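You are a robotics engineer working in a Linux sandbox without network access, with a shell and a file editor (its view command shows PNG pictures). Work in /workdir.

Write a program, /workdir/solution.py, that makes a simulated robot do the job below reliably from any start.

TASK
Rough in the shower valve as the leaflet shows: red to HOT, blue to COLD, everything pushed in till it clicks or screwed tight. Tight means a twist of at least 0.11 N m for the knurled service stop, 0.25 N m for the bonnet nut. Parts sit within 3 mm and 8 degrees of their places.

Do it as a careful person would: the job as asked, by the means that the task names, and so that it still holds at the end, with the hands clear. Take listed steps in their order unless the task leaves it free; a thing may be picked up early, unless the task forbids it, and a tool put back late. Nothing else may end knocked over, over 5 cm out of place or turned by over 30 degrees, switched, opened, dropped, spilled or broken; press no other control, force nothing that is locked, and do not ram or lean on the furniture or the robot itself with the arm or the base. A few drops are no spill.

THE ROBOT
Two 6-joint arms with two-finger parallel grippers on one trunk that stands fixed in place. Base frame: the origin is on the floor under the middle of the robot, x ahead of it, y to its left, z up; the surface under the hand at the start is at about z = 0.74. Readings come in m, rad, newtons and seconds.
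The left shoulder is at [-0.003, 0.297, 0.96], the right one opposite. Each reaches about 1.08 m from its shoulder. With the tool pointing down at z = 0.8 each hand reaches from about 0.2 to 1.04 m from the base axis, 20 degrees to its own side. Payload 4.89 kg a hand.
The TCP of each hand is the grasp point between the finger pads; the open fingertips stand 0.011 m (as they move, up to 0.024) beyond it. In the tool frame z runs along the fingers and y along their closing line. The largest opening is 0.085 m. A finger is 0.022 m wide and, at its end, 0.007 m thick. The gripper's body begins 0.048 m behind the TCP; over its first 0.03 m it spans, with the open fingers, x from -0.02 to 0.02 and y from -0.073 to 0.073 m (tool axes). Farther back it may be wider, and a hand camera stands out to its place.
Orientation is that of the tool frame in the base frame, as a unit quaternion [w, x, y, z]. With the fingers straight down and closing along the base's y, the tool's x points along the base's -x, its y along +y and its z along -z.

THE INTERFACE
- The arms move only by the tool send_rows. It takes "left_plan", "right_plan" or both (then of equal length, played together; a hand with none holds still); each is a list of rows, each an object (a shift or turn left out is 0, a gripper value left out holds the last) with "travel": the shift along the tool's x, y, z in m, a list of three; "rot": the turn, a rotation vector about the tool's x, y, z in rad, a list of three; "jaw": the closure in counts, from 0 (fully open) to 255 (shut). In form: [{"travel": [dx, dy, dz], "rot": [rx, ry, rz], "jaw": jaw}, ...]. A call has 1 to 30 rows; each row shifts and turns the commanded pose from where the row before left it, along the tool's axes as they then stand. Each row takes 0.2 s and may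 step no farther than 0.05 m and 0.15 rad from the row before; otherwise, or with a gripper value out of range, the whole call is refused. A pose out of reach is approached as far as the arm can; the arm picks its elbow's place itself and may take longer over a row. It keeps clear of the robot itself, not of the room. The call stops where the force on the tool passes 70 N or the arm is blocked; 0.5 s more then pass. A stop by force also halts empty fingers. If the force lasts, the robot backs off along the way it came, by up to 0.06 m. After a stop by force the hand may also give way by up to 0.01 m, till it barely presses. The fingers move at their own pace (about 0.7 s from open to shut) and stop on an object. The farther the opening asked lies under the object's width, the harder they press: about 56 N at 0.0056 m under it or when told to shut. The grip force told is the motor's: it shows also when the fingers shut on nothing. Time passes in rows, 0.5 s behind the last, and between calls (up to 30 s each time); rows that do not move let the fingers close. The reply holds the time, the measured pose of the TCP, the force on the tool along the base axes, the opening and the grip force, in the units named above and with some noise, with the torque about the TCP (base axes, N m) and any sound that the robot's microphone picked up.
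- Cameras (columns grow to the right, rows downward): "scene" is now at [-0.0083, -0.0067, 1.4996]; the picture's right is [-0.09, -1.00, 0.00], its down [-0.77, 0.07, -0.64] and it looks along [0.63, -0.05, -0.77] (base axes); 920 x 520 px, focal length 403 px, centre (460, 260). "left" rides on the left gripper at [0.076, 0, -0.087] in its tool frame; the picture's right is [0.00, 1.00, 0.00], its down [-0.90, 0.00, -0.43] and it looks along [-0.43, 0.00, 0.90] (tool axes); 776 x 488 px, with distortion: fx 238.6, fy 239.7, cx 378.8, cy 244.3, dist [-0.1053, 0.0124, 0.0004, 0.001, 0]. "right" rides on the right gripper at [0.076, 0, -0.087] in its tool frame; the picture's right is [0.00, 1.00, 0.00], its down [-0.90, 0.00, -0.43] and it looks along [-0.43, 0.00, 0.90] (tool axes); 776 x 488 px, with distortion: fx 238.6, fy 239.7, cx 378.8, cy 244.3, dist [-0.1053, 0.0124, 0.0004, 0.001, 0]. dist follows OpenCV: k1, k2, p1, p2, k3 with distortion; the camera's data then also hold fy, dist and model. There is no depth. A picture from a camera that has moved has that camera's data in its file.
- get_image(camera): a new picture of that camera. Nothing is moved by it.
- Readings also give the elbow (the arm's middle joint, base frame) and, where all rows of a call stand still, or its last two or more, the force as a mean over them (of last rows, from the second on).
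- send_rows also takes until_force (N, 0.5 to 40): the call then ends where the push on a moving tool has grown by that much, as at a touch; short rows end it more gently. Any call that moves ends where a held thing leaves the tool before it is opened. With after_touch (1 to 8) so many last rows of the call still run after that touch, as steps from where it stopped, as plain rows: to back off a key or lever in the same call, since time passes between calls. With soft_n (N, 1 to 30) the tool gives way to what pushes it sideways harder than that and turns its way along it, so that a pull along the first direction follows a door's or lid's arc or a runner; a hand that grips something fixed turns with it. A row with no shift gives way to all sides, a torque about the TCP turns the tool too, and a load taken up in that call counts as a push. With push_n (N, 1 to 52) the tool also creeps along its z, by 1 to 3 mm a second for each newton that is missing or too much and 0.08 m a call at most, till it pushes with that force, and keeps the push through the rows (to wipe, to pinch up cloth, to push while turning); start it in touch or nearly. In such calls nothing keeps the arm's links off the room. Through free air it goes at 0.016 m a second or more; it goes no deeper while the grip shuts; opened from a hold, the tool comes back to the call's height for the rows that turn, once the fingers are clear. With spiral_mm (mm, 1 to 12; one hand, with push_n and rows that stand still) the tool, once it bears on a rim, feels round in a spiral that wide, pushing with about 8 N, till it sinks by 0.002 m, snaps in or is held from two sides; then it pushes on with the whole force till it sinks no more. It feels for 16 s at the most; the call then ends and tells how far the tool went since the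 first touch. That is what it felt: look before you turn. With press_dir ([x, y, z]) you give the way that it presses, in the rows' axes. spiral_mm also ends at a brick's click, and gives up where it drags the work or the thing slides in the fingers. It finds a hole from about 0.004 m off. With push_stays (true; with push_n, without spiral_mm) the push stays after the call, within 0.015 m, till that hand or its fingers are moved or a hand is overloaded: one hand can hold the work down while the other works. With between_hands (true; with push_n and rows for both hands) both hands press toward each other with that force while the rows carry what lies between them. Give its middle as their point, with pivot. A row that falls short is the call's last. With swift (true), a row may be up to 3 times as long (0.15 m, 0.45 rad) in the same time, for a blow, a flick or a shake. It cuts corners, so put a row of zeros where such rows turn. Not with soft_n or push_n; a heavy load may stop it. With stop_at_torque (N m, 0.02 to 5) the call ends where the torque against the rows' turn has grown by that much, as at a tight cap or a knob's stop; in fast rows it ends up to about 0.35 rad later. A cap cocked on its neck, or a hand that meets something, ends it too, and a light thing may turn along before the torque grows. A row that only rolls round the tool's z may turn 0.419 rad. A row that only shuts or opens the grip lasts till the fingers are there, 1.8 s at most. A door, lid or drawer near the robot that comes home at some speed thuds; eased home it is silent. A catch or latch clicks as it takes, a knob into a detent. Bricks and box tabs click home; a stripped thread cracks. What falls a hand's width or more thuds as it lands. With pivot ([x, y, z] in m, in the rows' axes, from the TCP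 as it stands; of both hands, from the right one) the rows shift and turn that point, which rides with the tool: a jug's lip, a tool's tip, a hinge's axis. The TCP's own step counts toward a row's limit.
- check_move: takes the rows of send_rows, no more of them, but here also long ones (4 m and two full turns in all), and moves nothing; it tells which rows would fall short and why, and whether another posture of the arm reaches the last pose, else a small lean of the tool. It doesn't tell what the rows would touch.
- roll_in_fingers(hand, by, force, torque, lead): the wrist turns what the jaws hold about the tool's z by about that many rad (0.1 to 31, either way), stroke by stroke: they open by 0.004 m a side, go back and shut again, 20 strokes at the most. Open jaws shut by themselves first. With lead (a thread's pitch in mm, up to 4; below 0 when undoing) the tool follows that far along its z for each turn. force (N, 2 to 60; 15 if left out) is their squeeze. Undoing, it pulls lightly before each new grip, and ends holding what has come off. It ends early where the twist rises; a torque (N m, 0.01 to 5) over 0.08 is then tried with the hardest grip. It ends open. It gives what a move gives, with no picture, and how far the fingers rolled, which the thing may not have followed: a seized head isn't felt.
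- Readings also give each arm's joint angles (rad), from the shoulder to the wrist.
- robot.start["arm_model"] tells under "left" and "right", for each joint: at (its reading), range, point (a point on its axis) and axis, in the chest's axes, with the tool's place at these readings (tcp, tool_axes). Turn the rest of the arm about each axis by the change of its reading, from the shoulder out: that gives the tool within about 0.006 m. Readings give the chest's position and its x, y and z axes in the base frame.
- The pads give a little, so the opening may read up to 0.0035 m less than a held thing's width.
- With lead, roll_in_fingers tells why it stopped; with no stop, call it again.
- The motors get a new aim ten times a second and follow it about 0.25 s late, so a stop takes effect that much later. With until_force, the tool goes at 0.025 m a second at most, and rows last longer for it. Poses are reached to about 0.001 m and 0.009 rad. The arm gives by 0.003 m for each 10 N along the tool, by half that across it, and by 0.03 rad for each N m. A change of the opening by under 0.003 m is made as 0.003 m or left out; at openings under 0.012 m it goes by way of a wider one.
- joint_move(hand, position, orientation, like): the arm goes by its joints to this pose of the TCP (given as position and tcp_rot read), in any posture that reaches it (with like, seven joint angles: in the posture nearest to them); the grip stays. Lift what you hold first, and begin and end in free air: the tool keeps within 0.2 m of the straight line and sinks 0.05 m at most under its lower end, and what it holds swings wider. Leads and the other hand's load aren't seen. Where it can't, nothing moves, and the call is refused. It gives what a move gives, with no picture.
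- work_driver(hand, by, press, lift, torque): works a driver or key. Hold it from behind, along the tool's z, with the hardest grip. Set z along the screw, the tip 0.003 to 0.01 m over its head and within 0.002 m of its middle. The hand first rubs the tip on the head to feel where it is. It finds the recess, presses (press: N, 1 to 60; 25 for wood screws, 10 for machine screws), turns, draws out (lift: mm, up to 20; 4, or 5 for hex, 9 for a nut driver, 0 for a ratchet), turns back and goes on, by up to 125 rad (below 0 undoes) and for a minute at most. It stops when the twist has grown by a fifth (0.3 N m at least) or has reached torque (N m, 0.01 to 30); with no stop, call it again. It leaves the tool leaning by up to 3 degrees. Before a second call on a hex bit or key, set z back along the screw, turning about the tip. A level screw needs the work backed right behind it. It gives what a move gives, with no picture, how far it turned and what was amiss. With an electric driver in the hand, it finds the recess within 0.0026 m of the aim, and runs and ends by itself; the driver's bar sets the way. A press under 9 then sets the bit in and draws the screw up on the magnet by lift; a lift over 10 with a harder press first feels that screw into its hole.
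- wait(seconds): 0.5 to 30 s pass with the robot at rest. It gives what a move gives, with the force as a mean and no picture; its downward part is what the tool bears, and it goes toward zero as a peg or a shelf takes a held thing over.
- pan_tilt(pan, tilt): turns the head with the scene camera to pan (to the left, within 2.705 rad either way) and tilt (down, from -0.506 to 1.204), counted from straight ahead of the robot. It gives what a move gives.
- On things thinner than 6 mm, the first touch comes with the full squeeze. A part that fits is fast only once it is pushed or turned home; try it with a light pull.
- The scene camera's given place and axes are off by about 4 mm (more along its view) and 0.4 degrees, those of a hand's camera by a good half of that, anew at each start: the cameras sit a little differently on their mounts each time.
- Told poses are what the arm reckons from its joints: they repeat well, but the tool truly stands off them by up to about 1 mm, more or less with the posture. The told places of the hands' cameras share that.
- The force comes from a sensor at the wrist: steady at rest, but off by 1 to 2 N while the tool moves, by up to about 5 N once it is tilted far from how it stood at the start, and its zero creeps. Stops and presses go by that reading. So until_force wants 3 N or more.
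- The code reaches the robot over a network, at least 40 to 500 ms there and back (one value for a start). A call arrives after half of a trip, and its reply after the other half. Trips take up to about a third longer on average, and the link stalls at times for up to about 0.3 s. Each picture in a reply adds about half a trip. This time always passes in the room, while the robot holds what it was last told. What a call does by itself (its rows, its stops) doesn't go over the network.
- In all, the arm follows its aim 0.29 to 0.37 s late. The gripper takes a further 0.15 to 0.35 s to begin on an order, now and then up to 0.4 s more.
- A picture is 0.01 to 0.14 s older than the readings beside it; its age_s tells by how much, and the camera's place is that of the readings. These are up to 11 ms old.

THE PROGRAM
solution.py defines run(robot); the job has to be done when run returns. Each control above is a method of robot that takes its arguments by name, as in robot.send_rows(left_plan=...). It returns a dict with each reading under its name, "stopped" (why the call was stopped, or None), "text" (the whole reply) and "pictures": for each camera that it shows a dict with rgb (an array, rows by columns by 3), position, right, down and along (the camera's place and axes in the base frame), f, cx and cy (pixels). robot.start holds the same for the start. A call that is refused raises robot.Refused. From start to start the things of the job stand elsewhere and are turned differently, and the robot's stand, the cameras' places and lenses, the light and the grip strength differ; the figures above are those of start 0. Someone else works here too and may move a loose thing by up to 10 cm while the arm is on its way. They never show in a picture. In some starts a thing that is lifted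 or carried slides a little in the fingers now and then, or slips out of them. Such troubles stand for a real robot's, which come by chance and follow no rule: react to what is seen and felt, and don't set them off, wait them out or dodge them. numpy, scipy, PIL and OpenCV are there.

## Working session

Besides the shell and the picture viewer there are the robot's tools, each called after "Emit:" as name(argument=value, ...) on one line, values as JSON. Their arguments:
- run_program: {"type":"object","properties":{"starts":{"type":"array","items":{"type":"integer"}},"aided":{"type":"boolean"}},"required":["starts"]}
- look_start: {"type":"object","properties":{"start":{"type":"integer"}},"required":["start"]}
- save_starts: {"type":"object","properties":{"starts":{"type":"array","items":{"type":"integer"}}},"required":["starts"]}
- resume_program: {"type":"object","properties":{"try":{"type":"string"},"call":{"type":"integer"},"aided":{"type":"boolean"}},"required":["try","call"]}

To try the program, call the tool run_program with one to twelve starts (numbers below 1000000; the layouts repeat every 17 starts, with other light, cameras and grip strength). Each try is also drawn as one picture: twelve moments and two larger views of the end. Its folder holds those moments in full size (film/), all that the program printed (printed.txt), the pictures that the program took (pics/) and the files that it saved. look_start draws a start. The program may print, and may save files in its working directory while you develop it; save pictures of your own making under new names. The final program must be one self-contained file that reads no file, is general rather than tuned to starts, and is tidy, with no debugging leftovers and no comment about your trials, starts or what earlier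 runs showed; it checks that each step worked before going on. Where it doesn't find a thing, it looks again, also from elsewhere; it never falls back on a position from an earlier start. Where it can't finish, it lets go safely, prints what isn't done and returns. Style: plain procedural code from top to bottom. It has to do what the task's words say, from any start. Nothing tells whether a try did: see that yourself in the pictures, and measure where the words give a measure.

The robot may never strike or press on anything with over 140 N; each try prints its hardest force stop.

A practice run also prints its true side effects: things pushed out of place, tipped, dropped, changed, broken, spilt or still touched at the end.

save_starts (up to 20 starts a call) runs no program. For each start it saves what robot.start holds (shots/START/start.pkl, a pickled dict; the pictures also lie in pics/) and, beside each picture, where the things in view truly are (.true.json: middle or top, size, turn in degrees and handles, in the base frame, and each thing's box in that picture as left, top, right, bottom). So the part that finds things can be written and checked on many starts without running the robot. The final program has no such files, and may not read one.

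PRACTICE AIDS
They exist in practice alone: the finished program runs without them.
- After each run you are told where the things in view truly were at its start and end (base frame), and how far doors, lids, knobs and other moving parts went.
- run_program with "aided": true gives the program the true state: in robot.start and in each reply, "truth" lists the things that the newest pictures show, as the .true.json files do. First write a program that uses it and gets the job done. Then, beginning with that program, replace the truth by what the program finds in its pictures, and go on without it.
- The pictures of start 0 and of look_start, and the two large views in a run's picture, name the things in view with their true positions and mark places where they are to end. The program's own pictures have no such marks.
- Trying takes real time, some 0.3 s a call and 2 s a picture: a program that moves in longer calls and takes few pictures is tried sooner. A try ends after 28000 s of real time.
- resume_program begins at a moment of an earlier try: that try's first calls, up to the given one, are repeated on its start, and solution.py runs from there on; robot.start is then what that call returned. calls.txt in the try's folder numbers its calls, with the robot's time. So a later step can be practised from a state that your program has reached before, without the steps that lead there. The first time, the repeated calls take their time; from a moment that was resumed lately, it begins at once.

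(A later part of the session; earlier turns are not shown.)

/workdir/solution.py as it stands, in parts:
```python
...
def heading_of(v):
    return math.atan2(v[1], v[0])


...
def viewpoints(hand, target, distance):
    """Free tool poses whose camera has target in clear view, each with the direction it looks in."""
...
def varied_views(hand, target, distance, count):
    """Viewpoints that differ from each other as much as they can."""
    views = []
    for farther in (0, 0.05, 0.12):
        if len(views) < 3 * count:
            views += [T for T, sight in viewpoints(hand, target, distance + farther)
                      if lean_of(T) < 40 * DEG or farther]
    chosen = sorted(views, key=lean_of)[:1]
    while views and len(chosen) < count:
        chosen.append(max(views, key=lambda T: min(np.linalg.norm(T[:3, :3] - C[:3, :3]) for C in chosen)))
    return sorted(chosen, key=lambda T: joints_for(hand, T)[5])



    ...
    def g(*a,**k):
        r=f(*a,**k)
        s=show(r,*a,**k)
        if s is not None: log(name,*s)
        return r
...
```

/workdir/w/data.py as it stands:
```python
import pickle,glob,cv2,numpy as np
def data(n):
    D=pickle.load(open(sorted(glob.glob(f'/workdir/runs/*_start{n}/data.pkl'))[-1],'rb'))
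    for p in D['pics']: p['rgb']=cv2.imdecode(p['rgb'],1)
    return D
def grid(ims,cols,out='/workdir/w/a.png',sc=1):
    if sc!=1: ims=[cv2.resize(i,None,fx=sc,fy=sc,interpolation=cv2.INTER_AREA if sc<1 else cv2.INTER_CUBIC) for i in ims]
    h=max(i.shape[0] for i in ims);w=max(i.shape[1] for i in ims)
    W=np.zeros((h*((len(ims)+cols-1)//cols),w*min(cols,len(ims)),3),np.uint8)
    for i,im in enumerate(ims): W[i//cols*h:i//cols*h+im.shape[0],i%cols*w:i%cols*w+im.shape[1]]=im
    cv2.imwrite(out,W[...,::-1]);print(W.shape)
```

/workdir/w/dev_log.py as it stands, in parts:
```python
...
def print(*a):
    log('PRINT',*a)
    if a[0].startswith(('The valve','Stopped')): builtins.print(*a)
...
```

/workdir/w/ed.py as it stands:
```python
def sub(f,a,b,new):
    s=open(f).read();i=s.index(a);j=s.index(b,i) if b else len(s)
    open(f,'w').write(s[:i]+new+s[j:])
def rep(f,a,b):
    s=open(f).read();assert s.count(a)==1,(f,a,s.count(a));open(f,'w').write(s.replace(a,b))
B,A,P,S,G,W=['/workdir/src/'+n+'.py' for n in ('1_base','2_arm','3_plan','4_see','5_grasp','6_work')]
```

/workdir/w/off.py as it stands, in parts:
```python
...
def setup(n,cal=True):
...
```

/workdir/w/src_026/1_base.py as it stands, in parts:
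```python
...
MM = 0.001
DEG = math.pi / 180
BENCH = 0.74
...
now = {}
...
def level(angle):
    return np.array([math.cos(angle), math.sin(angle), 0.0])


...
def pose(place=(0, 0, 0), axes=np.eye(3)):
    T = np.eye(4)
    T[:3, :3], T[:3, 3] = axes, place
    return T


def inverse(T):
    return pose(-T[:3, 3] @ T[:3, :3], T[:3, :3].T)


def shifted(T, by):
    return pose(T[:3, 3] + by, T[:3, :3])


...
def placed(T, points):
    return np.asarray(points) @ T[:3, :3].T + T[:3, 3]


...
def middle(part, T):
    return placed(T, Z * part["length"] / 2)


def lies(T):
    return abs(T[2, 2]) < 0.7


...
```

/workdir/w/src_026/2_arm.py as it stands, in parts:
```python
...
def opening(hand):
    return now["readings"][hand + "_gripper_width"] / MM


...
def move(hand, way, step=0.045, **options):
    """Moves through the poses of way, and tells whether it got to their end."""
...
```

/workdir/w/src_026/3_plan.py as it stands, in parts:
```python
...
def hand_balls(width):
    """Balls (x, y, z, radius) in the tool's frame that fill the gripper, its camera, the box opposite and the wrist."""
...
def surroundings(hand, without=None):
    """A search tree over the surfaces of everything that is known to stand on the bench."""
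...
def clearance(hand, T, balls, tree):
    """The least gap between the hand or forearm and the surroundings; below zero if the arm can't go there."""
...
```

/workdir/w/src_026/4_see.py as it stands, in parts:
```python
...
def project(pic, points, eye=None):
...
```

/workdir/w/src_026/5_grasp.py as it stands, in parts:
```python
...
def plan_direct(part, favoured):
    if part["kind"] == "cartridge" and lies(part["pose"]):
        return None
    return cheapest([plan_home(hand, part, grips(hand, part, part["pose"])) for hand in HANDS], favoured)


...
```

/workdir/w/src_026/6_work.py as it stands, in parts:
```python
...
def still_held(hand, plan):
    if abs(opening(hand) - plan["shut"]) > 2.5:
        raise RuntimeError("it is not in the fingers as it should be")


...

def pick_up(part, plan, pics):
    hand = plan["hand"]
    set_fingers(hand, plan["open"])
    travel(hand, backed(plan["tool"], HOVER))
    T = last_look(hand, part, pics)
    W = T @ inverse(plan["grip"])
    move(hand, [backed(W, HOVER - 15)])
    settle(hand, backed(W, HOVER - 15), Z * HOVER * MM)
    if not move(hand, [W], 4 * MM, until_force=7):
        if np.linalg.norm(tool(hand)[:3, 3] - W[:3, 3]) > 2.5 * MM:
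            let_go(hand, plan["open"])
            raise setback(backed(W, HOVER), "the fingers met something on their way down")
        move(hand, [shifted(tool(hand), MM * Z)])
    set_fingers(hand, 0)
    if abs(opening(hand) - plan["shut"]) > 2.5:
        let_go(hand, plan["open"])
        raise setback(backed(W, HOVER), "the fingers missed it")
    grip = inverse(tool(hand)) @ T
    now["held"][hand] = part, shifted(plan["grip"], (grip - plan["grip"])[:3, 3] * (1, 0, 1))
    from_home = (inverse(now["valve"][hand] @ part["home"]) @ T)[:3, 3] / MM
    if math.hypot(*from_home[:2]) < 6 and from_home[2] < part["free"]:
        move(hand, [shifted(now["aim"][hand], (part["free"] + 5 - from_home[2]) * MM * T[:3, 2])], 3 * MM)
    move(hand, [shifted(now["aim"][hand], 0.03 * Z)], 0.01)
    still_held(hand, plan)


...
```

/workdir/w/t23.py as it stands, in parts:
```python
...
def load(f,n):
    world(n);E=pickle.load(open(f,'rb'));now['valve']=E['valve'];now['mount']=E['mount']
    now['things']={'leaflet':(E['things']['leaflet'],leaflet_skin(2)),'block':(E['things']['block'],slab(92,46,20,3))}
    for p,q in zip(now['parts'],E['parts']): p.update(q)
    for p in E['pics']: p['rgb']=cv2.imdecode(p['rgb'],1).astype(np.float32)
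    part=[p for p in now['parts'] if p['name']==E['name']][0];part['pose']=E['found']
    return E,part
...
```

```bash
cd /workdir && cat src/1_base.py src/2_arm.py; cat w/t23.py
```

```text
"""Roughs in a shower valve, step by step as its leaflet shows.

The head camera finds the valve and the leaflet. Each hand camera then measures
the valve and its own mount, and looks over the bench for the parts. Every part
is measured from near by, gripped, looked at in the fingers, fitted by feel and
checked.

Poses are 4 x 4 matrices in metres. Shapes are listed in millimetres.
The valve's frame stands on the bench under the bore: x to HOT, y to the labels.
A part's z runs along its axis, from the end that goes on first.
"""
import itertools
import math

import cv2
import numpy as np
from scipy.spatial import cKDTree
from scipy.spatial.transform import Rotation

MM = 0.001
DEG = math.pi / 180
BENCH = 0.74
LEAFLET_LEAN = 0.564
HOVER = 70  # millimetres before a grip, for the last look
UNTOLD, FAINT, SURE = 0.35, 0.45, 0.62  # scores of a sighting
ASPECT = 5 * DEG
MOST_LEAN = 62 * DEG
X, Y, Z = np.eye(3)
HANDS = ("left", "right")
SIDE = {"left": 1, "right": -1}
OTHER = {"left": "right", "right": "left"}

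# How each paint differs from the bench (see tone): brightness, redness and yellowness,
# then the range of its colour's strength and the range of its brightness.
PAINTS = {
    "bench": (0, 0.001, 0.002, -0.08, 0.12, -0.6, 0.35),
    "board": (0.1, 0.15, 0.07, 0.08, 0.5, -3, 3),
    "pine": (0.23, 0.04, 0.05, 0.0, 0.3, 0.12, 3),
    "print": (0.5, -0.1, -0.2, 0.09, 0.55, -3, 3),
    "brass": (0, 0.12, 0.5, 0.22, 3, -3, 3),
    "bore": (-1.1, 0.15, 0.5, 0.2, 3, -3, -0.6),
    "cream": (0.5, -0.05, 0.1, 0.0, 0.4, 0, 3),
    "red": (-0.3, 0.86, -0.13, 0.35, 3, -3, 3),
    "blue": (-0.15, -0.48, -0.7, 0.46, 3, -3, 3),
    "green": (-0.3, -0.72, 0.21, 0.25, 3, -3, 3),
    "copper": (-0.4, 0.45, 0.25, 0.27, 3, -3, 3),
    "orange": (-0.2, 0.57, 0.44, 0.36, 3, -3, 3),
    "white": (0.4, -0.11, -0.2, 0.1, 0.55, -0.35, 3),
    "steel": (0, -0.08, -0.19, 0.09, 0.55, -3, 3),
    "black": (-0.67, -0.12, -0.24, 0.12, 0.55, -3, -0.15),
    "shade": (-1.2, -0.12, -0.24, -0.01, 0.55, -9, -0.65),
    "dark": (-1.6, 0.01, 0.01, -1, 3, -9, -0.5),
}
PAINT = {name: index for index, name in enumerate(PAINTS)}
TONE = np.array(list(PAINTS.values()))[:, :3]

# Outlines of turned shapes: (along the axis, radius, paint of the face that leads there).
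PROFILES = {
    "stop": [(0, 0, ""), (0, 5, "brass"), (1, 6, "brass"), (13, 6, "brass"), (13, 10.8, "steel"),
             (28, 10.8, "steel"), (29, 9.8, "steel"), (29, 0, "steel")],
    "cartridge": [(0, 0, ""), (0, 18, "white"), (41, 18, "white"), (41, 12, "white"), (54, 12, "white"),
                  (54, 5, "white"), (80, 5, "brass"), (80, 0, "brass")],
    "nut": [(13, 12.7, ""), (13, 23, "bore"), (0, 23, "bore"), (0, 27, "brass"), (17, 27, "brass"),
            (17, 12.7, "brass"), (13, 12.7, "bore")],
    "ring": [(1, 5.2, ""), (0, 6.5, "green"), (0, 12, "green"), (16, 12, "green"), (16, 6.5, "green"),
             (15, 5.2, "green"), (1, 5.2, "dark")],
    "tail": [(0, 0, ""), (0, 5.3, "brass"), (1, 6.3, "brass"), (16, 6.3, "brass"), (16, 8, "own"),
             (19.5, 8, "own"), (27, 8, "copper"), (105.5, 8, "own"), (106, 0, "own")],
    "cap": [(18, 0, ""), (18, 8.3, "dark"), (2, 8.3, "dark"), (0, 10, "white"), (0, 12.4, "white"),
            (5, 12.4, "white"), (26, 12.4, "own"), (28, 10.4, "own"), (28, 0, "own")],
    "plug": [(0, 0, ""), (0, 5.3, "brass"), (1, 6.3, "brass"), (16, 6.3, "brass"), (16, 12, "orange"),
             (39, 12, "orange"), (40, 11, "orange"), (40, 0, "orange")],
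    "riser": [(0, 0, ""), (0, 5.3, "brass"), (1, 6.3, "brass"), (16, 6.3, "brass"), (16, 7.9, "copper"),
              (103, 7.9, "copper"), (113, 1.5, "copper"), (113, 0, "copper")],
    "guard": [(0, 0, ""), (0, 45, "black"), (2, 45, "black"), (2, 32, "black"), (19.5, 32, "black"),
              (19.5, 19, "black"), (56.5, 19, "black"), (56.5, 0, "black")],
}

# ways: how it can be set down, the usual way first (see resting); grips: places on its axis for the pads;
# width: the opening that holds it; bare: the fingertips keep this far above the foot of an upright part;
# free, entered: this far from home it is clear of the valve, or past every rim;
# straddle: the opening for pressing on its far end, which lies at top; twist: in N m, for a screwed part.
KINDS = {
    "stop": dict(ways=(0, -1), grips=(24.5, 20, 0), width=21.2, bare=15, free=14, entered=7, straddle=0, top=29, twist=0.22),
    "cartridge": dict(ways=(1, 0), grips=(50, 68), width=23.6, bare=43, free=38, entered=34, straddle=0, top=80, twist=0),
    "nut": dict(ways=(1, 0, -1), grips=(11,), width=53.6, bare=3.5, free=50, entered=7, straddle=32, top=17, twist=0.4),
    "ring": dict(ways=(1, 0), grips=(11,), width=23.8, bare=3.5, free=26, entered=22, straddle=13, top=16, twist=0),
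    "tail": dict(ways=(0,), grips=(46, 36, 62, 80), width=15.4, bare=20, free=16, entered=12, straddle=0, top=106, twist=0),
    "cap": dict(ways=(0, 1, -1), grips=(15, 8, 22), width=23.9, bare=6, free=18, entered=14, straddle=0, top=28, twist=0),
    "plug": dict(ways=(0, -1), grips=(32, 24, 3), width=23.2, bare=20, free=16, entered=12, straddle=0, top=40, twist=0),
    "riser": dict(ways=(0,), grips=(46, 36, 62, 80), width=15.2, bare=20, free=16, entered=12, straddle=0, top=113, twist=0),
    "guard": dict(ways=(1, 0.85, -0.44), grips=(44,), width=37.5, bare=30, free=50, entered=8, straddle=0, top=56.5, twist=0),
}

# The leaflet's order: name, kind, own paint, and the part's first end and axis when it is home.
STEPS = [
    ("service stop at COLD", "stop", "steel", (-60, 0, 54), Z),
    ("service stop at HOT", "stop", "steel", (60, 0, 54), Z),
    ("valve cartridge", "cartridge", "white", (0, 0, 40), Z),
    ("bonnet nut", "nut", "brass", (0, 0, 70), Z),
    ("limit ring", "ring", "green", (0, 0, 94), Z),
    ("red supply tail", "tail", "red", (86, 0, 42), X),
    ("blue supply tail", "tail", "blue", (-86, 0, 42), -X),
    ("blue test cap", "cap", "blue", (-174, 0, 42), -X),
    ("red test cap", "cap", "red", (174, 0, 42), X),
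    ("blanking plug", "plug", "orange", (0, 40, 42), Y),
    ("copper riser", "riser", "copper", (0, -40, 42), -Y),
    ("plaster guard", "guard", "black", (0, 0, 70), Z),
]

# What is known at present: the robot, its last readings and aims, the valve, the parts, the other things.
now = {}


# ---------------------------------------------------------------- poses and shapes

def unit(v):
    v = np.asarray(v, float)
    return v / (np.linalg.norm(v, axis=-1, keepdims=True) + 1e-12)


def level(angle):
    return np.array([math.cos(angle), math.sin(angle), 0.0])


def heading_of(v):
    return math.atan2(v[1], v[0])


def turn(rotvec):
    return cv2.Rodrigues(np.asarray(rotvec, float))[0]


def rotvec_of(axes):
    return Rotation.from_matrix(axes).as_rotvec()


def pose(place=(0, 0, 0), axes=np.eye(3)):
    T = np.eye(4)
    T[:3, :3], T[:3, 3] = axes, place
    return T


def inverse(T):
    return pose(-T[:3, 3] @ T[:3, :3], T[:3, :3].T)


def shifted(T, by):
    return pose(T[:3, 3] + by, T[:3, :3])


def rolled(T, angle):
    return T @ pose(axes=turn(angle * Z))


def placed(T, points):
    return np.asarray(points) @ T[:3, :3].T + T[:3, 3]


def axes_along(z, y):
    z = unit(z)
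    x = unit(np.cross(y, z))
    return np.column_stack([x, np.cross(z, x), z])


def pointing_down(heading, tilt=0.0):
    """Tool axes with the camera behind; a positive tilt swings the fingers toward the heading."""
    return axes_along(math.sin(tilt) * level(heading) - math.cos(tilt) * Z, level(heading + 90 * DEG))


def lean_of(T):
    return math.acos(min(1.0, -T[2, 2]))


def turned(profile, origin=(0, 0, 0), axis=Z, own=None):
    """The cone faces of a turned shape, a row each: origin, axis, start, radius, their changes, paint."""
    return np.array([[*np.multiply(origin, MM), *axis, s0 * MM, r0 * MM, (s1 - s0 or 0.01) * MM, (r1 - r0) * MM,
                      PAINT[own if paint == "own" else paint]]
                     for (s0, r0, _), (s1, r1, paint) in zip(profile, profile[1:])])


def valve_faces():
    faces = [turned([(18, 22.5, ""), (78, 22.5, "brass"), (78, 20, "brass"), (76.7, 18.4, "brass"),
                     (40, 18.4, "bore"), (40, 0, "bore")])]
    for x in (-60, 60):
        faces.append(turned([(18, 12.3, ""), (67.4, 12.3, "brass"), (67.4, 8, "brass"), (65.7, 6.5, "brass"),
                             (52, 6.5, "bore"), (52, 0, "bore")], (x, 0, 0)))
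    for axis, end in ((X, 102), (-X, 102), (Y, 56), (-Y, 56)):
        faces.append(turned([(20, 10.3, ""), (end - 22, 10.3, "brass"), (end - 22, 13, "brass"),
                             (end - 4, 13, "brass"), (end - 4, 12.5, "brass"), (end, 12.5, "cream"),
                             (end, 8.3, "cream"), (end - 1.9, 6.7, "cream"), (end - 17, 6.7, "bore"),
                             (end - 17, 0, "bore")], (0, 0, 42), axis))
    return np.vstack(faces)


def skin(faces, step=3 * MM):
    """Points all over a turned shape, and their paints."""
    points, coat = [], []
    for face in faces:
        s0, r0, ds, dr = face[6:10]
        frame = pose(face[:3], axes_along(face[3:6], (1, 1, 1)))
        for k in np.linspace(0, 1, int(math.hypot(ds, dr) / step) + 2):
            r = r0 + k * dr
            a = np.linspace(0, 2 * math.pi, int(2 * math.pi * r / step) + 1, endpoint=False)
            points.append(placed(frame, np.column_stack([r * np.cos(a), r * np.sin(a), 0 * a + s0 + k * ds])))
            coat += [face[10]] * len(a)
    return np.vstack(points), np.array(coat)


def sheet(corner, side_a, side_b, step):
    """Points all over a rectangle that is given in millimetres."""
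    a, b = (np.linspace(0, 1, int(np.linalg.norm(side) / step) + 2)[:, None] * side for side in (side_a, side_b))
    return (corner + a[:, None] + b[None]).reshape(-1, 3) * MM


def slab(length, width, height, step):
    """Points all over the top and sides of a box that stands centred on the bench."""
    a, b, up = length * X, width * Y, height * Z
    corner = -(a + b) / 2
    return np.vstack([sheet(corner + up, a, b, step), sheet(corner, a, up, step), sheet(corner + b, a, up, step),
                      sheet(corner, b, up, step), sheet(corner + a, b, up, step)])


def leaflet_skin(margin):
    """Points over the leaflet's face and the prop behind it, margin millimetres farther out."""
    left, across = (-210 - margin) * X, (420 + 2 * margin) * X
    return np.vstack([sheet(left + margin * Y, across, 275 * (Z - LEAFLET_LEAN * Y), 5),
                      sheet(left - (195 + margin) * Y, across, 275 * Z + 40 * Y, 10)])


def valve_skin():
    """Points all over the valve and its board, and their paints."""
    (points, coat), board = skin(valve_faces()), slab(220, 140, 18, 3)
    x, y, _ = board.T / MM
    label = np.where(x > 0, PAINT["red"], PAINT["blue"])
    on_label = (abs(abs(x) - 60) < 24) & (abs(y - 46) < 11.5)
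    return np.vstack([points, board]), np.append(coat, np.where(on_label, label, PAINT["board"]))


def cast(faces, eye, rays):
    """For each unit ray from eye, the face that it meets first (-1 for none) and how far off that is."""
    w, axis = eye - faces[:, :3], faces[:, 3:6]
    s0, r0, ds, dr = faces[:, 6:10].T
    along, slope = (w * axis).sum(1), rays @ axis.T
    m = r0 * ds + (along - s0) * dr
    a = ds ** 2 * (1 - slope ** 2) - (dr * slope) ** 2
    b = ds ** 2 * (rays @ w.T - along * slope) - m * dr * slope
    c = ds ** 2 * ((w * w).sum(1) - along ** 2) - m * m
    with np.errstate(all="ignore"):
        root = np.sqrt(b * b - a * c)
        t = np.stack([(-b - root) / a, (-b + root) / a])
        share = (along + t * slope - s0) / ds
        t = np.where((share >= 0) & (share <= 1) & (t > 0), t, 9).min(0)
    return np.where(t.min(1) < 9, t.argmin(1), -1), t.min(1)


def aspects(part):
    """How the part looks from each angle to its axis, for each of its paints.

    Gives points from its middle, half of them on the paint and half just beside it, and the paint's weight.
    """
    centre, pitch = Z * part["length"] / 2, math.sqrt(2 * part["length"] * part["radius"]) / 20
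    half = int(math.hypot(part["length"] / 2, part["radius"]) / pitch) + 6
    steps = np.arange(-half, half + 1) * pitch
    order = np.random.default_rng(0).permutation(len(steps) ** 2)
    spots, weights = [], []
    for angle in np.arange(0, 3.15, ASPECT):
        sight = np.array([math.sin(angle), 0, math.cos(angle)])
        rays = unit(placed(pose(-0.22 * sight, axes_along(sight, Y)), np.stack(np.meshgrid(steps, steps, 0), -1).reshape(-1, 3)))
        face, far = cast(part["faces"], centre + 0.22 * sight, rays)
        points = 0.22 * sight + rays * np.where(face < 0, 0.22, far)[:, None]
        drawing = np.append(part["faces"][:, 10], 0)[face].reshape(len(steps), -1)
        for paint in part["paints"]:
            on = (drawing == PAINT[paint]).astype(np.uint8)
            beside = (cv2.dilate(on, np.ones((7, 7))) - cv2.dilate(on, np.ones((3, 3)))) * (drawing != PAINT["bore"])
            spots += [points[np.resize(order[mask.ravel()[order] > 0], 48)] for mask in (on, beside)]
            weights.append(math.sqrt(on.sum()))
    return np.reshape(spots, (-1, len(part["paints"]), 96, 3)), np.reshape(weights, (-1, len(part["paints"])))


def new_part(name, kind, own, home, axis):
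    faces = turned(PROFILES[kind], own=own)
    paints = [paint for paint in PAINT if PAINT[paint] in faces[:, 10] and paint not in ("bore", "dark")]
    part = dict(KINDS[kind], name=name, kind=kind, own=own, faces=faces, paints=paints,
                length=max(p[0] for p in PROFILES[kind]) * MM, radius=max(p[1] for p in PROFILES[kind]) * MM,
                home=pose(np.multiply(home, MM), axes_along(axis, -Y if axis[2] else Z)),
                pose=None, score=0, troubles=0, tumbled=False, missing=False, on_valve=False, done=False)
    part["skin"], part["coat"] = skin(faces)
    part["spots"], part["weights"] = aspects(part)
    return part


def middle(part, T):
    return placed(T, Z * part["length"] / 2)


def lies(T):
    return abs(T[2, 2]) < 0.7


def resting(part, place, heading, way):
    """The part on the bench with its middle over place; way is its axis' rise: 1 upright, 0 lying, -1 upside down."""
    flat = math.sqrt(1 - way ** 2)
    axes = axes_along(way * Z + flat * level(heading), Z if flat else level(heading))
    height = way * part["length"] / 2 + max((r - 0.3) * flat - s * way for s, r, _ in PROFILES[part["kind"]]) * MM
    return pose(np.array([place[0], place[1], BENCH + height]) - axes[:, 2] * part["length"] / 2, axes)

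# ---------------------------------------------------------------- the arms

def learn_arm(start):
    """Reads the links' lengths off the left arm's model; the right arm is its mirror image."""
    model = start["arm_model"]["left"]
    point, axis = np.array(model["point"]), np.array(model["axis"])
    upper, fore = np.linalg.norm(np.cross(point[3:5] - point[2:4], axis[1]), axis=1)
    now["arm"] = dict(base=point[0] + start["chest position"], upper=upper, fore=fore,
                      offset=(point[0] - point[5]) @ axis[1], wrist=(point[6] - point[5]) @ axis[5],
                      tool=(point[5] - model["tcp"]) @ axis[6])


def mirrored(hand, T):
    flip = np.array([1, SIDE[hand], 1, 1])
    return T * flip * flip[:, None]


def joints_for(hand, T):
    """The six joint angles for a tool pose, elbow up, as for the left arm; None if out of range."""
    arm = now["arm"]
    T = mirrored(hand, T)
    x, y, z = T[:3, :3].T
    p = T[:3, 3] - arm["tool"] * z - arm["base"]
    away = math.hypot(p[0], p[1])
    if away < 0.19:
        return None
    swing = heading_of(p) + math.asin(arm["offset"] / away)
    out = level(swing)
    pitch = math.atan2(-z @ out, -z[2])
    link = math.cos(pitch) * out - math.sin(pitch) * Z
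    p = p - arm["wrist"] * link
    cosine = ((p @ out) ** 2 + p[2] ** 2 - arm["upper"] ** 2 - arm["fore"] ** 2) / (2 * arm["upper"] * arm["fore"])
    if abs(cosine) > 1:
        return None
    elbow = math.acos(cosine)
    shoulder = math.atan2(p @ out, p[2]) - math.atan2(arm["fore"] * math.sin(elbow), arm["upper"] + arm["fore"] * cosine)
    return np.array([-swing, shoulder, elbow, shoulder + elbow - pitch, math.acos(-z @ level(swing + 90 * DEG)),
                     math.atan2(-link @ y, -link @ x)])


def arm_at(hand, q):
    """The tool pose at these joint angles, and the arm's corners from the shoulder to the wrist."""
    arm = now["arm"]
    out, side = level(-q[0]), level(90 * DEG - q[0])
    pitch = q[1] + q[2] - q[3]
    link = math.cos(pitch) * out - math.sin(pitch) * Z
    z = -math.sin(q[4]) * (math.sin(pitch) * out + math.cos(pitch) * Z) - math.cos(q[4]) * side
    elbow = arm["base"] + arm["upper"] * (math.sin(q[1]) * out + math.cos(q[1]) * Z)
    end = elbow + arm["fore"] * (math.sin(q[1] + q[2]) * out + math.cos(q[1] + q[2]) * Z)
    aside = -arm["offset"] * side
    corners = np.array([arm["base"] + aside, elbow + aside, elbow, end, end + aside, end + aside + arm["wrist"] * link])
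    T = rolled(pose(corners[-1] + arm["tool"] * z, np.column_stack([-link, np.cross(link, z), z])), -q[5])
    return mirrored(hand, T), corners * (1, SIDE[hand], 1)


def call(control, **arguments):
    reply = getattr(now["robot"], control)(**arguments)
    if "left_position" in reply:
        now["readings"] = reply
    now["snaps"] += any(line.startswith("heard") and ("snap" in line or "click" in line)
                        for line in reply["text"].splitlines())
    return reply


def tool(hand):
    w, x, y, z = now["readings"][hand + "_tcp_rot"]
    return pose(now["readings"][hand + "_position"], Rotation.from_quat([x, y, z, w]).as_matrix())


def force(hand):
    return np.array(now["readings"][hand + "_contact_force"])


def opening(hand):
    return now["readings"][hand + "_gripper_width"] / MM


def finger_reach(width):
    """How far the fingertips stand beyond the TCP at an opening, both in millimetres."""
    return float(np.interp(width, [0, 11, 25, 45, 65, 85], [23.5, 23.7, 23.1, 21.2, 17.0, 10.5]))


def set_fingers(hand, width):
    jaw = int(np.clip(round((85.3 - width) / 0.335), 0, 255))
    call("send_rows", **{hand + "_plan": [{"jaw": jaw}]})


def between(A, B, step, spin=0.14):
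    """Poses on the straight way from A (left out) to B."""
    shift, rotvec = B[:3, 3] - A[:3, 3], rotvec_of(A[:3, :3].T @ B[:3, :3])
    n = max(1, math.ceil(np.linalg.norm(shift) / step), math.ceil(np.linalg.norm(rotvec) / spin))
    return [pose(A[:3, 3] + shift * k / n, A[:3, :3] @ turn(rotvec * k / n)) for k in range(1, n + 1)]


def move(hand, way, step=0.045, **options):
    """Moves through the poses of way, and tells whether it got to their end."""
    poses = [now["aim"][hand]]
    for T in way:
        poses += between(poses[-1], T, step)
    changes = [inverse(A) @ B for A, B in zip(poses, poses[1:])]
    rows = [{"travel": D[:3, 3].tolist(), "rot": rotvec_of(D[:3, :3]).tolist()} for D in changes]
    for first in range(0, len(rows), 30):
        reply = call("send_rows", **{hand + "_plan": rows[first:first + 30]}, **options)
        if reply["stopped"] or "out of reach" in reply["text"]:
            now["aim"][hand] = tool(hand)
            return False
    now["aim"][hand] = poses[-1]
    return True


def settle(hand, T, point=(0, 0, 0)):
    """In free air, trims the pose until the given point of the tool is where T wants it."""
    for _ in range(3):
        miss = placed(T, point) - placed(tool(hand), point)
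        twist = rotvec_of(tool(hand)[:3, :3].T @ T[:3, :3])
        if np.linalg.norm(twist) > 0.013:
            now["aim"][hand] = tool(hand)
        elif abs(miss).max() > 0.65 * MM:
            now["aim"][hand] = shifted(T, -np.round(miss / MM) * MM)
        else:
            return
        move(hand, [T])

from off import *
import off
def load(f,n):
    world(n);E=pickle.load(open(f,'rb'));now['valve']=E['valve'];now['mount']=E['mount']
    now['things']={'leaflet':(E['things']['leaflet'],leaflet_skin(2)),'block':(E['things']['block'],slab(92,46,20,3))}
    for p,q in zip(now['parts'],E['parts']): p.update(q)
    for p in E['pics']: p['rgb']=cv2.imdecode(p['rgb'],1).astype(np.float32)
    part=[p for p in now['parts'] if p['name']==E['name']][0];part['pose']=E['found']
    return E,part
if __name__=='__main__':
  ims=[]
  for f,n in (('../runs/020_start31/exam195.pkl',31),('../runs/020_start28/exam175.pkl',28)):
    E,part=load(f,n);V=now['valve']['left']
    q=hindrance(part,'left');pl=plan_aside(part,'left')
    print(part['name'],q and q['name'],pl and (pl['cost'],pl['shut'],pl['goal'][2,2]))
    print([ (h,sum(joints_for(h,pose(middle(part,part['pose']),a)@pose(-0.02*Z)) is not None for _,_,a,_ in pinches(part,part['pose'])),len(grips(h,part,part['pose']))) for h in HANDS],part['pose'][:3,2:].T)
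    ims+=[crop(p,[],middle(part,part['pose']),0.1,380) for p in E['pics'][:2]]
    off.set_fingers=lambda *a:0
    def tr(h,T): now['aim'][h]=T;print(' travel',h,placed(inverse(V),T[:3,3])/MM,lean_of(T))
    def mv(h,w,*a,**k): now['aim'][h]=w[-1];print('  move',placed(inverse(V),w[-1][:3,3])/MM)
    off.travel=tr;off.move=mv
    drag_clear(part)
  grid(ims,4)
```

```bash
cd /workdir && python - <<'E'
exec(open('w/ed.py').read())
rep(W,'''def pick_up(part, plan, pics):''','''def draw_from_under(hand):
    """If the gripped part lies under a fitted pipe, draws it aside as little as lets it rise."""
    (part, grip), W = now["held"][hand], now["aim"][hand]
    rising = np.vstack([placed(W @ grip, part["skin"]) + rise * MM * Z for rise in (3, 12, 21, 30)])
    pipes = [placed(other["pose"], other["skin"]) for other in now["parts"] if other["on_valve"] and lies(other["pose"])]
    if not pipes or rising[:, 2].min() > BENCH + 0.01 or cKDTree(np.vstack(pipes)).query(rising)[0].min() > 2 * MM:
        return
    tree = surroundings(hand, part)
    for far, heading in itertools.product((0.012, 0.024, 0.036), range(0, 360, 45)):
        aside = shifted(W, far * level(heading * DEG) + 3 * MM * Z)
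        if min(tree.query(rising + far * level(heading * DEG))[0].min(),
               clearance(hand, aside, hand_balls(opening(hand)), tree)) > 3 * MM:
            move(hand, [aside], 4 * MM, until_force=7)
            return


def pick_up(part, plan, pics):''')
rep(W,'''    move(hand, [shifted(now["aim"][hand], 0.03 * Z)], 0.01)
    still_held(hand, plan)
''','''    draw_from_under(hand)
    move(hand, [shifted(now["aim"][hand], 0.03 * Z)], 0.01)
    still_held(hand, plan)
''')
E
cat > w/t35.py <<'E'
from t23 import *
import off
E,part=load('../runs/026_start43/exam985.pkl',26);V=now['valve']['left']
part['last_seen']=middle(part,part['pose'])
pl=plan_direct(part,'left');h=pl['hand']
now['aim'][h]=pl['tool'];now['held'][h]=part,pl['grip'];now['readings']=dict(now['readings']);now['readings'][h+'_gripper_width']=pl['shut']*MM
print(placed(inverse(V),pl['tool'][:3,3])/MM)
def mv(h,w,*a,**k): now['aim'][h]=w[-1];print('  move',placed(inverse(V),w[-1][:3,3])/MM)
off.move=mv
draw_from_under(h)
E
cd w && head -20 off.py && python t35.py
```

```text
import sys,pickle,glob,time,os
exec(''.join(open(f).read() for f in sorted(glob.glob('/workdir/src/*.py'))))
from data import data,grid
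np.set_printoptions(suppress=True,precision=2,linewidth=170)
def topic(p):
    global call
    call=lambda *a,**k:{'pictures':{p['cam']:p}}
    q=picture(p['cam']);q.update(tag=p['tag'],truth=p['truth'],tool=p['tool']);return q
def setup(n,cal=True):
    D=data(n);now.clear()
    now.update(setbacks=[],mount={c:np.eye(4) for c in('left','right','scene')},parts=[new_part(*s) for s in STEPS],things={},held=dict.fromkeys(HANDS),readings={h+'_gripper_width':0.04 for h in HANDS},valve={h:D['V'] for h in('left','right','scene')})
    now['valve skin'],now['valve coat']=valve_skin()
    l=[t for p in D['pics'] for t in p['truth'] if 'leaf' in t['name']][0]
    D['L']=pose([*l['centre'][:2],BENCH],turn(Z*(l['yaw']+180)*DEG));now['things']['leaflet']=(D['L'],sheet((-210,96,0),(420,0,0),(0,-150,266),10))
    if cal:
        for h,(V,M) in pickle.load(open('/workdir/w/cals.pkl','rb'))[n].items(): now['valve'][h]=V;now['mount'][h]=M
    return D,[topic(p) for p in D['pics']]
def crop(pic,points,c,half,n=300):
    e=eye_of(pic);A=axes_along(c-e[:3,3],e[:3,1]);g=np.linspace(-half,half,n)
    im=cv2.remap(pic['rgb'],project(pic,c+g[None,:,None]*A[:,0]+g[:,None,None]*A[:,1]).astype(np.float32),None,cv2.INTER_CUBIC).clip(0,255).astype(np.uint8)
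[201.58   0.84  25.71]
  move [213.58   0.79  28.71]
```

```bash
cd /workdir && cat src/*.py > solution.py && python - <<'E'
import ast,re,collections
s=open('solution.py').read();t=ast.parse(s)
names=collections.Counter(n.id for n in ast.walk(t) if isinstance(n,ast.Name) and isinstance(n.ctx,ast.Load))
for n in t.body:
    if isinstance(n,ast.FunctionDef) and not names[n.name]: print('unused fn',n.name)
    if isinstance(n,ast.Assign):
        for x in ast.walk(n.targets[0]):
            if isinstance(x,ast.Name) and not names[x.id]: print('unused const',x.id)
import builtins
glob={n.name for n in t.body if isinstance(n,ast.FunctionDef)}|{x.id for n in t.body if isinstance(n,ast.Assign) for x in ast.walk(n) if isinstance(x,ast.Name)}|{'np','cv2','math','itertools','cKDTree','Rotation'}|set(dir(builtins))
for f in t.body:
    if isinstance(f,ast.FunctionDef):
        st={x.id for x in ast.walk(f) if isinstance(x,ast.Name) and isinstance(x.ctx,ast.Store)}|{a.arg for a in ast.walk(f) if isinstance(a,ast.arg)}|{g.name for g in ast.walk(f) if isinstance(g,(ast.FunctionDef,ast.ExceptHandler)) and g is not f}
        ld={x.id for x in ast.walk(f) if isinstance(x,ast.Name) and isinstance(x.ctx,ast.Load)}
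        if st-ld-{'_'}: print(f.name,'unused',st-ld-{'_'})
        if ld-st-glob: print(f.name,'undefined',ld-st-glob)
        if (st&glob)-{'name','index'}: print(f.name,'shadows',st&glob)
print(max(map(len,s.splitlines())),len(s.splitlines()))
print(re.findall(r'.*(?:truth|start \d|trial|debug|open\(|pickle|TODO).*',s))
print([l for l in s.splitlines() if '#' in l])
E
cp -r src w/src_027
```

```text
unused fn run
joints_for shadows {'swing'}
varied_views unused {'sight'}
measure_leaflet unused {'eye'}
133 1942
['def in_the_open(place):', '                      if in_the_open(middle(part, T))]']
['HOVER = 70  # millimetres before a grip, for the last look', 'UNTOLD, FAINT, SURE = 0.35, 0.45, 0.62  # scores of a sighting', '# How each paint differs from the bench (see tone): brightness, redness and yellowness,', "# then the range of its colour's strength and the range of its brightness.", '# Outlines of turned shapes: (along the axis, radius, paint of the face that leads there).', '# ways: how it can be set down, the usual way first (see resting); grips: places on its axis for the pads;', '# width: the opening that holds it; bare: the fingertips keep this far above the foot of an upright part;', '# free, entered: this far from home it is clear of the valve, or past every rim;', '# straddle: the opening for pressing on its far end, which lies at top; twist: in N m, for a screwed part.', "# The leaflet's order: name, kind, own paint, and the part's first end and axis when it is home.", '# What is known at present: the robot, its last readings and aims, the valve, the parts, the other things.', '# ---------------------------------------------------------------- poses and shapes', '# ---------------------------------------------------------------- the arms', '# ----------------------------------------------------------------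 free space and ways through it', '# ---------------------------------------------------------------- pictures and the fitting of edges', '# ---------------------------------------------------------------- finding things by their colours', "        # Whole millimetres of distance, with the paint in the decimals, so that the nearest point's paint wins.", '# ---------------------------------------------------------------- choosing grips', '# ---------------------------------------------------------------- looking round', '# ---------------------------------------------------------------- handling a part']
```

```bash
cd /workdir && python - <<'E'
exec(open('w/ed.py').read())
rep(A,'''    swing = heading_of(p) + math.asin(arm["offset"] / away)
    out = level(swing)''','''    pan = heading_of(p) + math.asin(arm["offset"] / away)
    out = level(pan)''')
rep(A,'np.array([-swing, shoulder','np.array([-pan, shoulder')
rep(A,'level(swing + 90 * DEG)','level(pan + 90 * DEG)')
rep(P,'[T for T, sight in viewpoints(hand, target, distance + farther)\n                      if lean_of','[T for T, _ in viewpoints(hand, target, distance + farther) if lean_of')
E
cat src/*.py > solution.py; rm -rf w/src_027; cp -r src w/src_027; python -c "import solution"; ls shots | head -40; ls shots/*/ | head; ls runs/022_start46/pics | head -8; cat w/m.py
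```

```text
0
1
10
11
12
13
14
15
16
2
3
4
5
6
7
8
9
shots/0/:
pics
start.pkl

shots/1/:
pics
start.pkl

shots/10/:
pics
000_left.json
000_left.png
000_right.json
000_right.png
000_scene.json
000_scene.png
007_scene.json
007_scene.png
import sys
from PIL import Image
# usage: m.py out cols scale crop(l,t,r,b or -) files...
out,cols,sc,crop=sys.argv[1],int(sys.argv[2]),float(sys.argv[3]),sys.argv[4]
ims=[]
for f in sys.argv[5:]:
    c=crop
    if ':' in f: f,c=f.split(':')
    im=Image.open(f).convert('RGB')
    if c!='-': im=im.crop(tuple(map(int,c.split(','))))
    ims.append(im.resize((int(im.width*sc),int(im.height*sc)),Image.BICUBIC if sc>1 else Image.LANCZOS))
w=max(i.width for i in ims);h=max(i.height for i in ims)
W=Image.new('RGB',(w*min(cols,len(ims)),h*((len(ims)+cols-1)//cols)))
for i,im in enumerate(ims): W.paste(im,((i%cols)*w,(i//cols)*h))
W.save(out);print(W.size)
```

```bash
cd /workdir/w && cat > t36.py <<'E'
from off import *
import json
ims=[]
for d in sorted(glob.glob('../runs/021_start*'))+sorted(glob.glob('../runs/022_start*'))[:5]:
    n=int(d.split('start')[1]);m=17+n%17
    if m==33: continue
    try: D,_=setup(m,False)
    except Exception as e: print(n,e);continue
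    L=D['L'];a,b=np.meshgrid(np.linspace(210,-210,480),np.linspace(1,0,340))
    P=placed(L,np.stack([a,96-150*b,266*b],-1)*MM);best=(0,None,None)
    for f in glob.glob(d+'/pics/*.json'):
        if 'true' in f: continue
        j=json.load(open(f))
        if 'position' not in j: 
            j=j.get('camera',j)
        try: p=dict(camera='scene',told=pose(j['position'],np.column_stack([j['right'],j['down'],j['along']])),focal=np.array([j['f'],j.get('fy',j['f'])]),centre=np.array([j['cx'],j['cy']]),dist=np.array(j.get('dist',np.zeros(5))))
        except Exception as e: print(j);raise
        px=project(p,P[::10,::10]);ok=(px>0).all(-1)&(px<2*p['centre']).all(-1)
        du=np.linalg.norm(np.gradient(px,axis=0),axis=-1);dv=np.linalg.norm(np.gradient(px,axis=1),axis=-1)
        s=ok.mean()**6*np.percentile(np.minimum(du,dv),20)
        if s>best[0]: best=s,f,p
    im=cv2.imread(best[1][:-5]+'.png')[...,::-1]
    ims.append(cv2.remap(np.ascontiguousarray(im),project(best[2],P).astype(np.float32),None,cv2.INTER_CUBIC))
grid(ims,4)
E
python t36.py
```

```text
(1360, 1920, 3)
```

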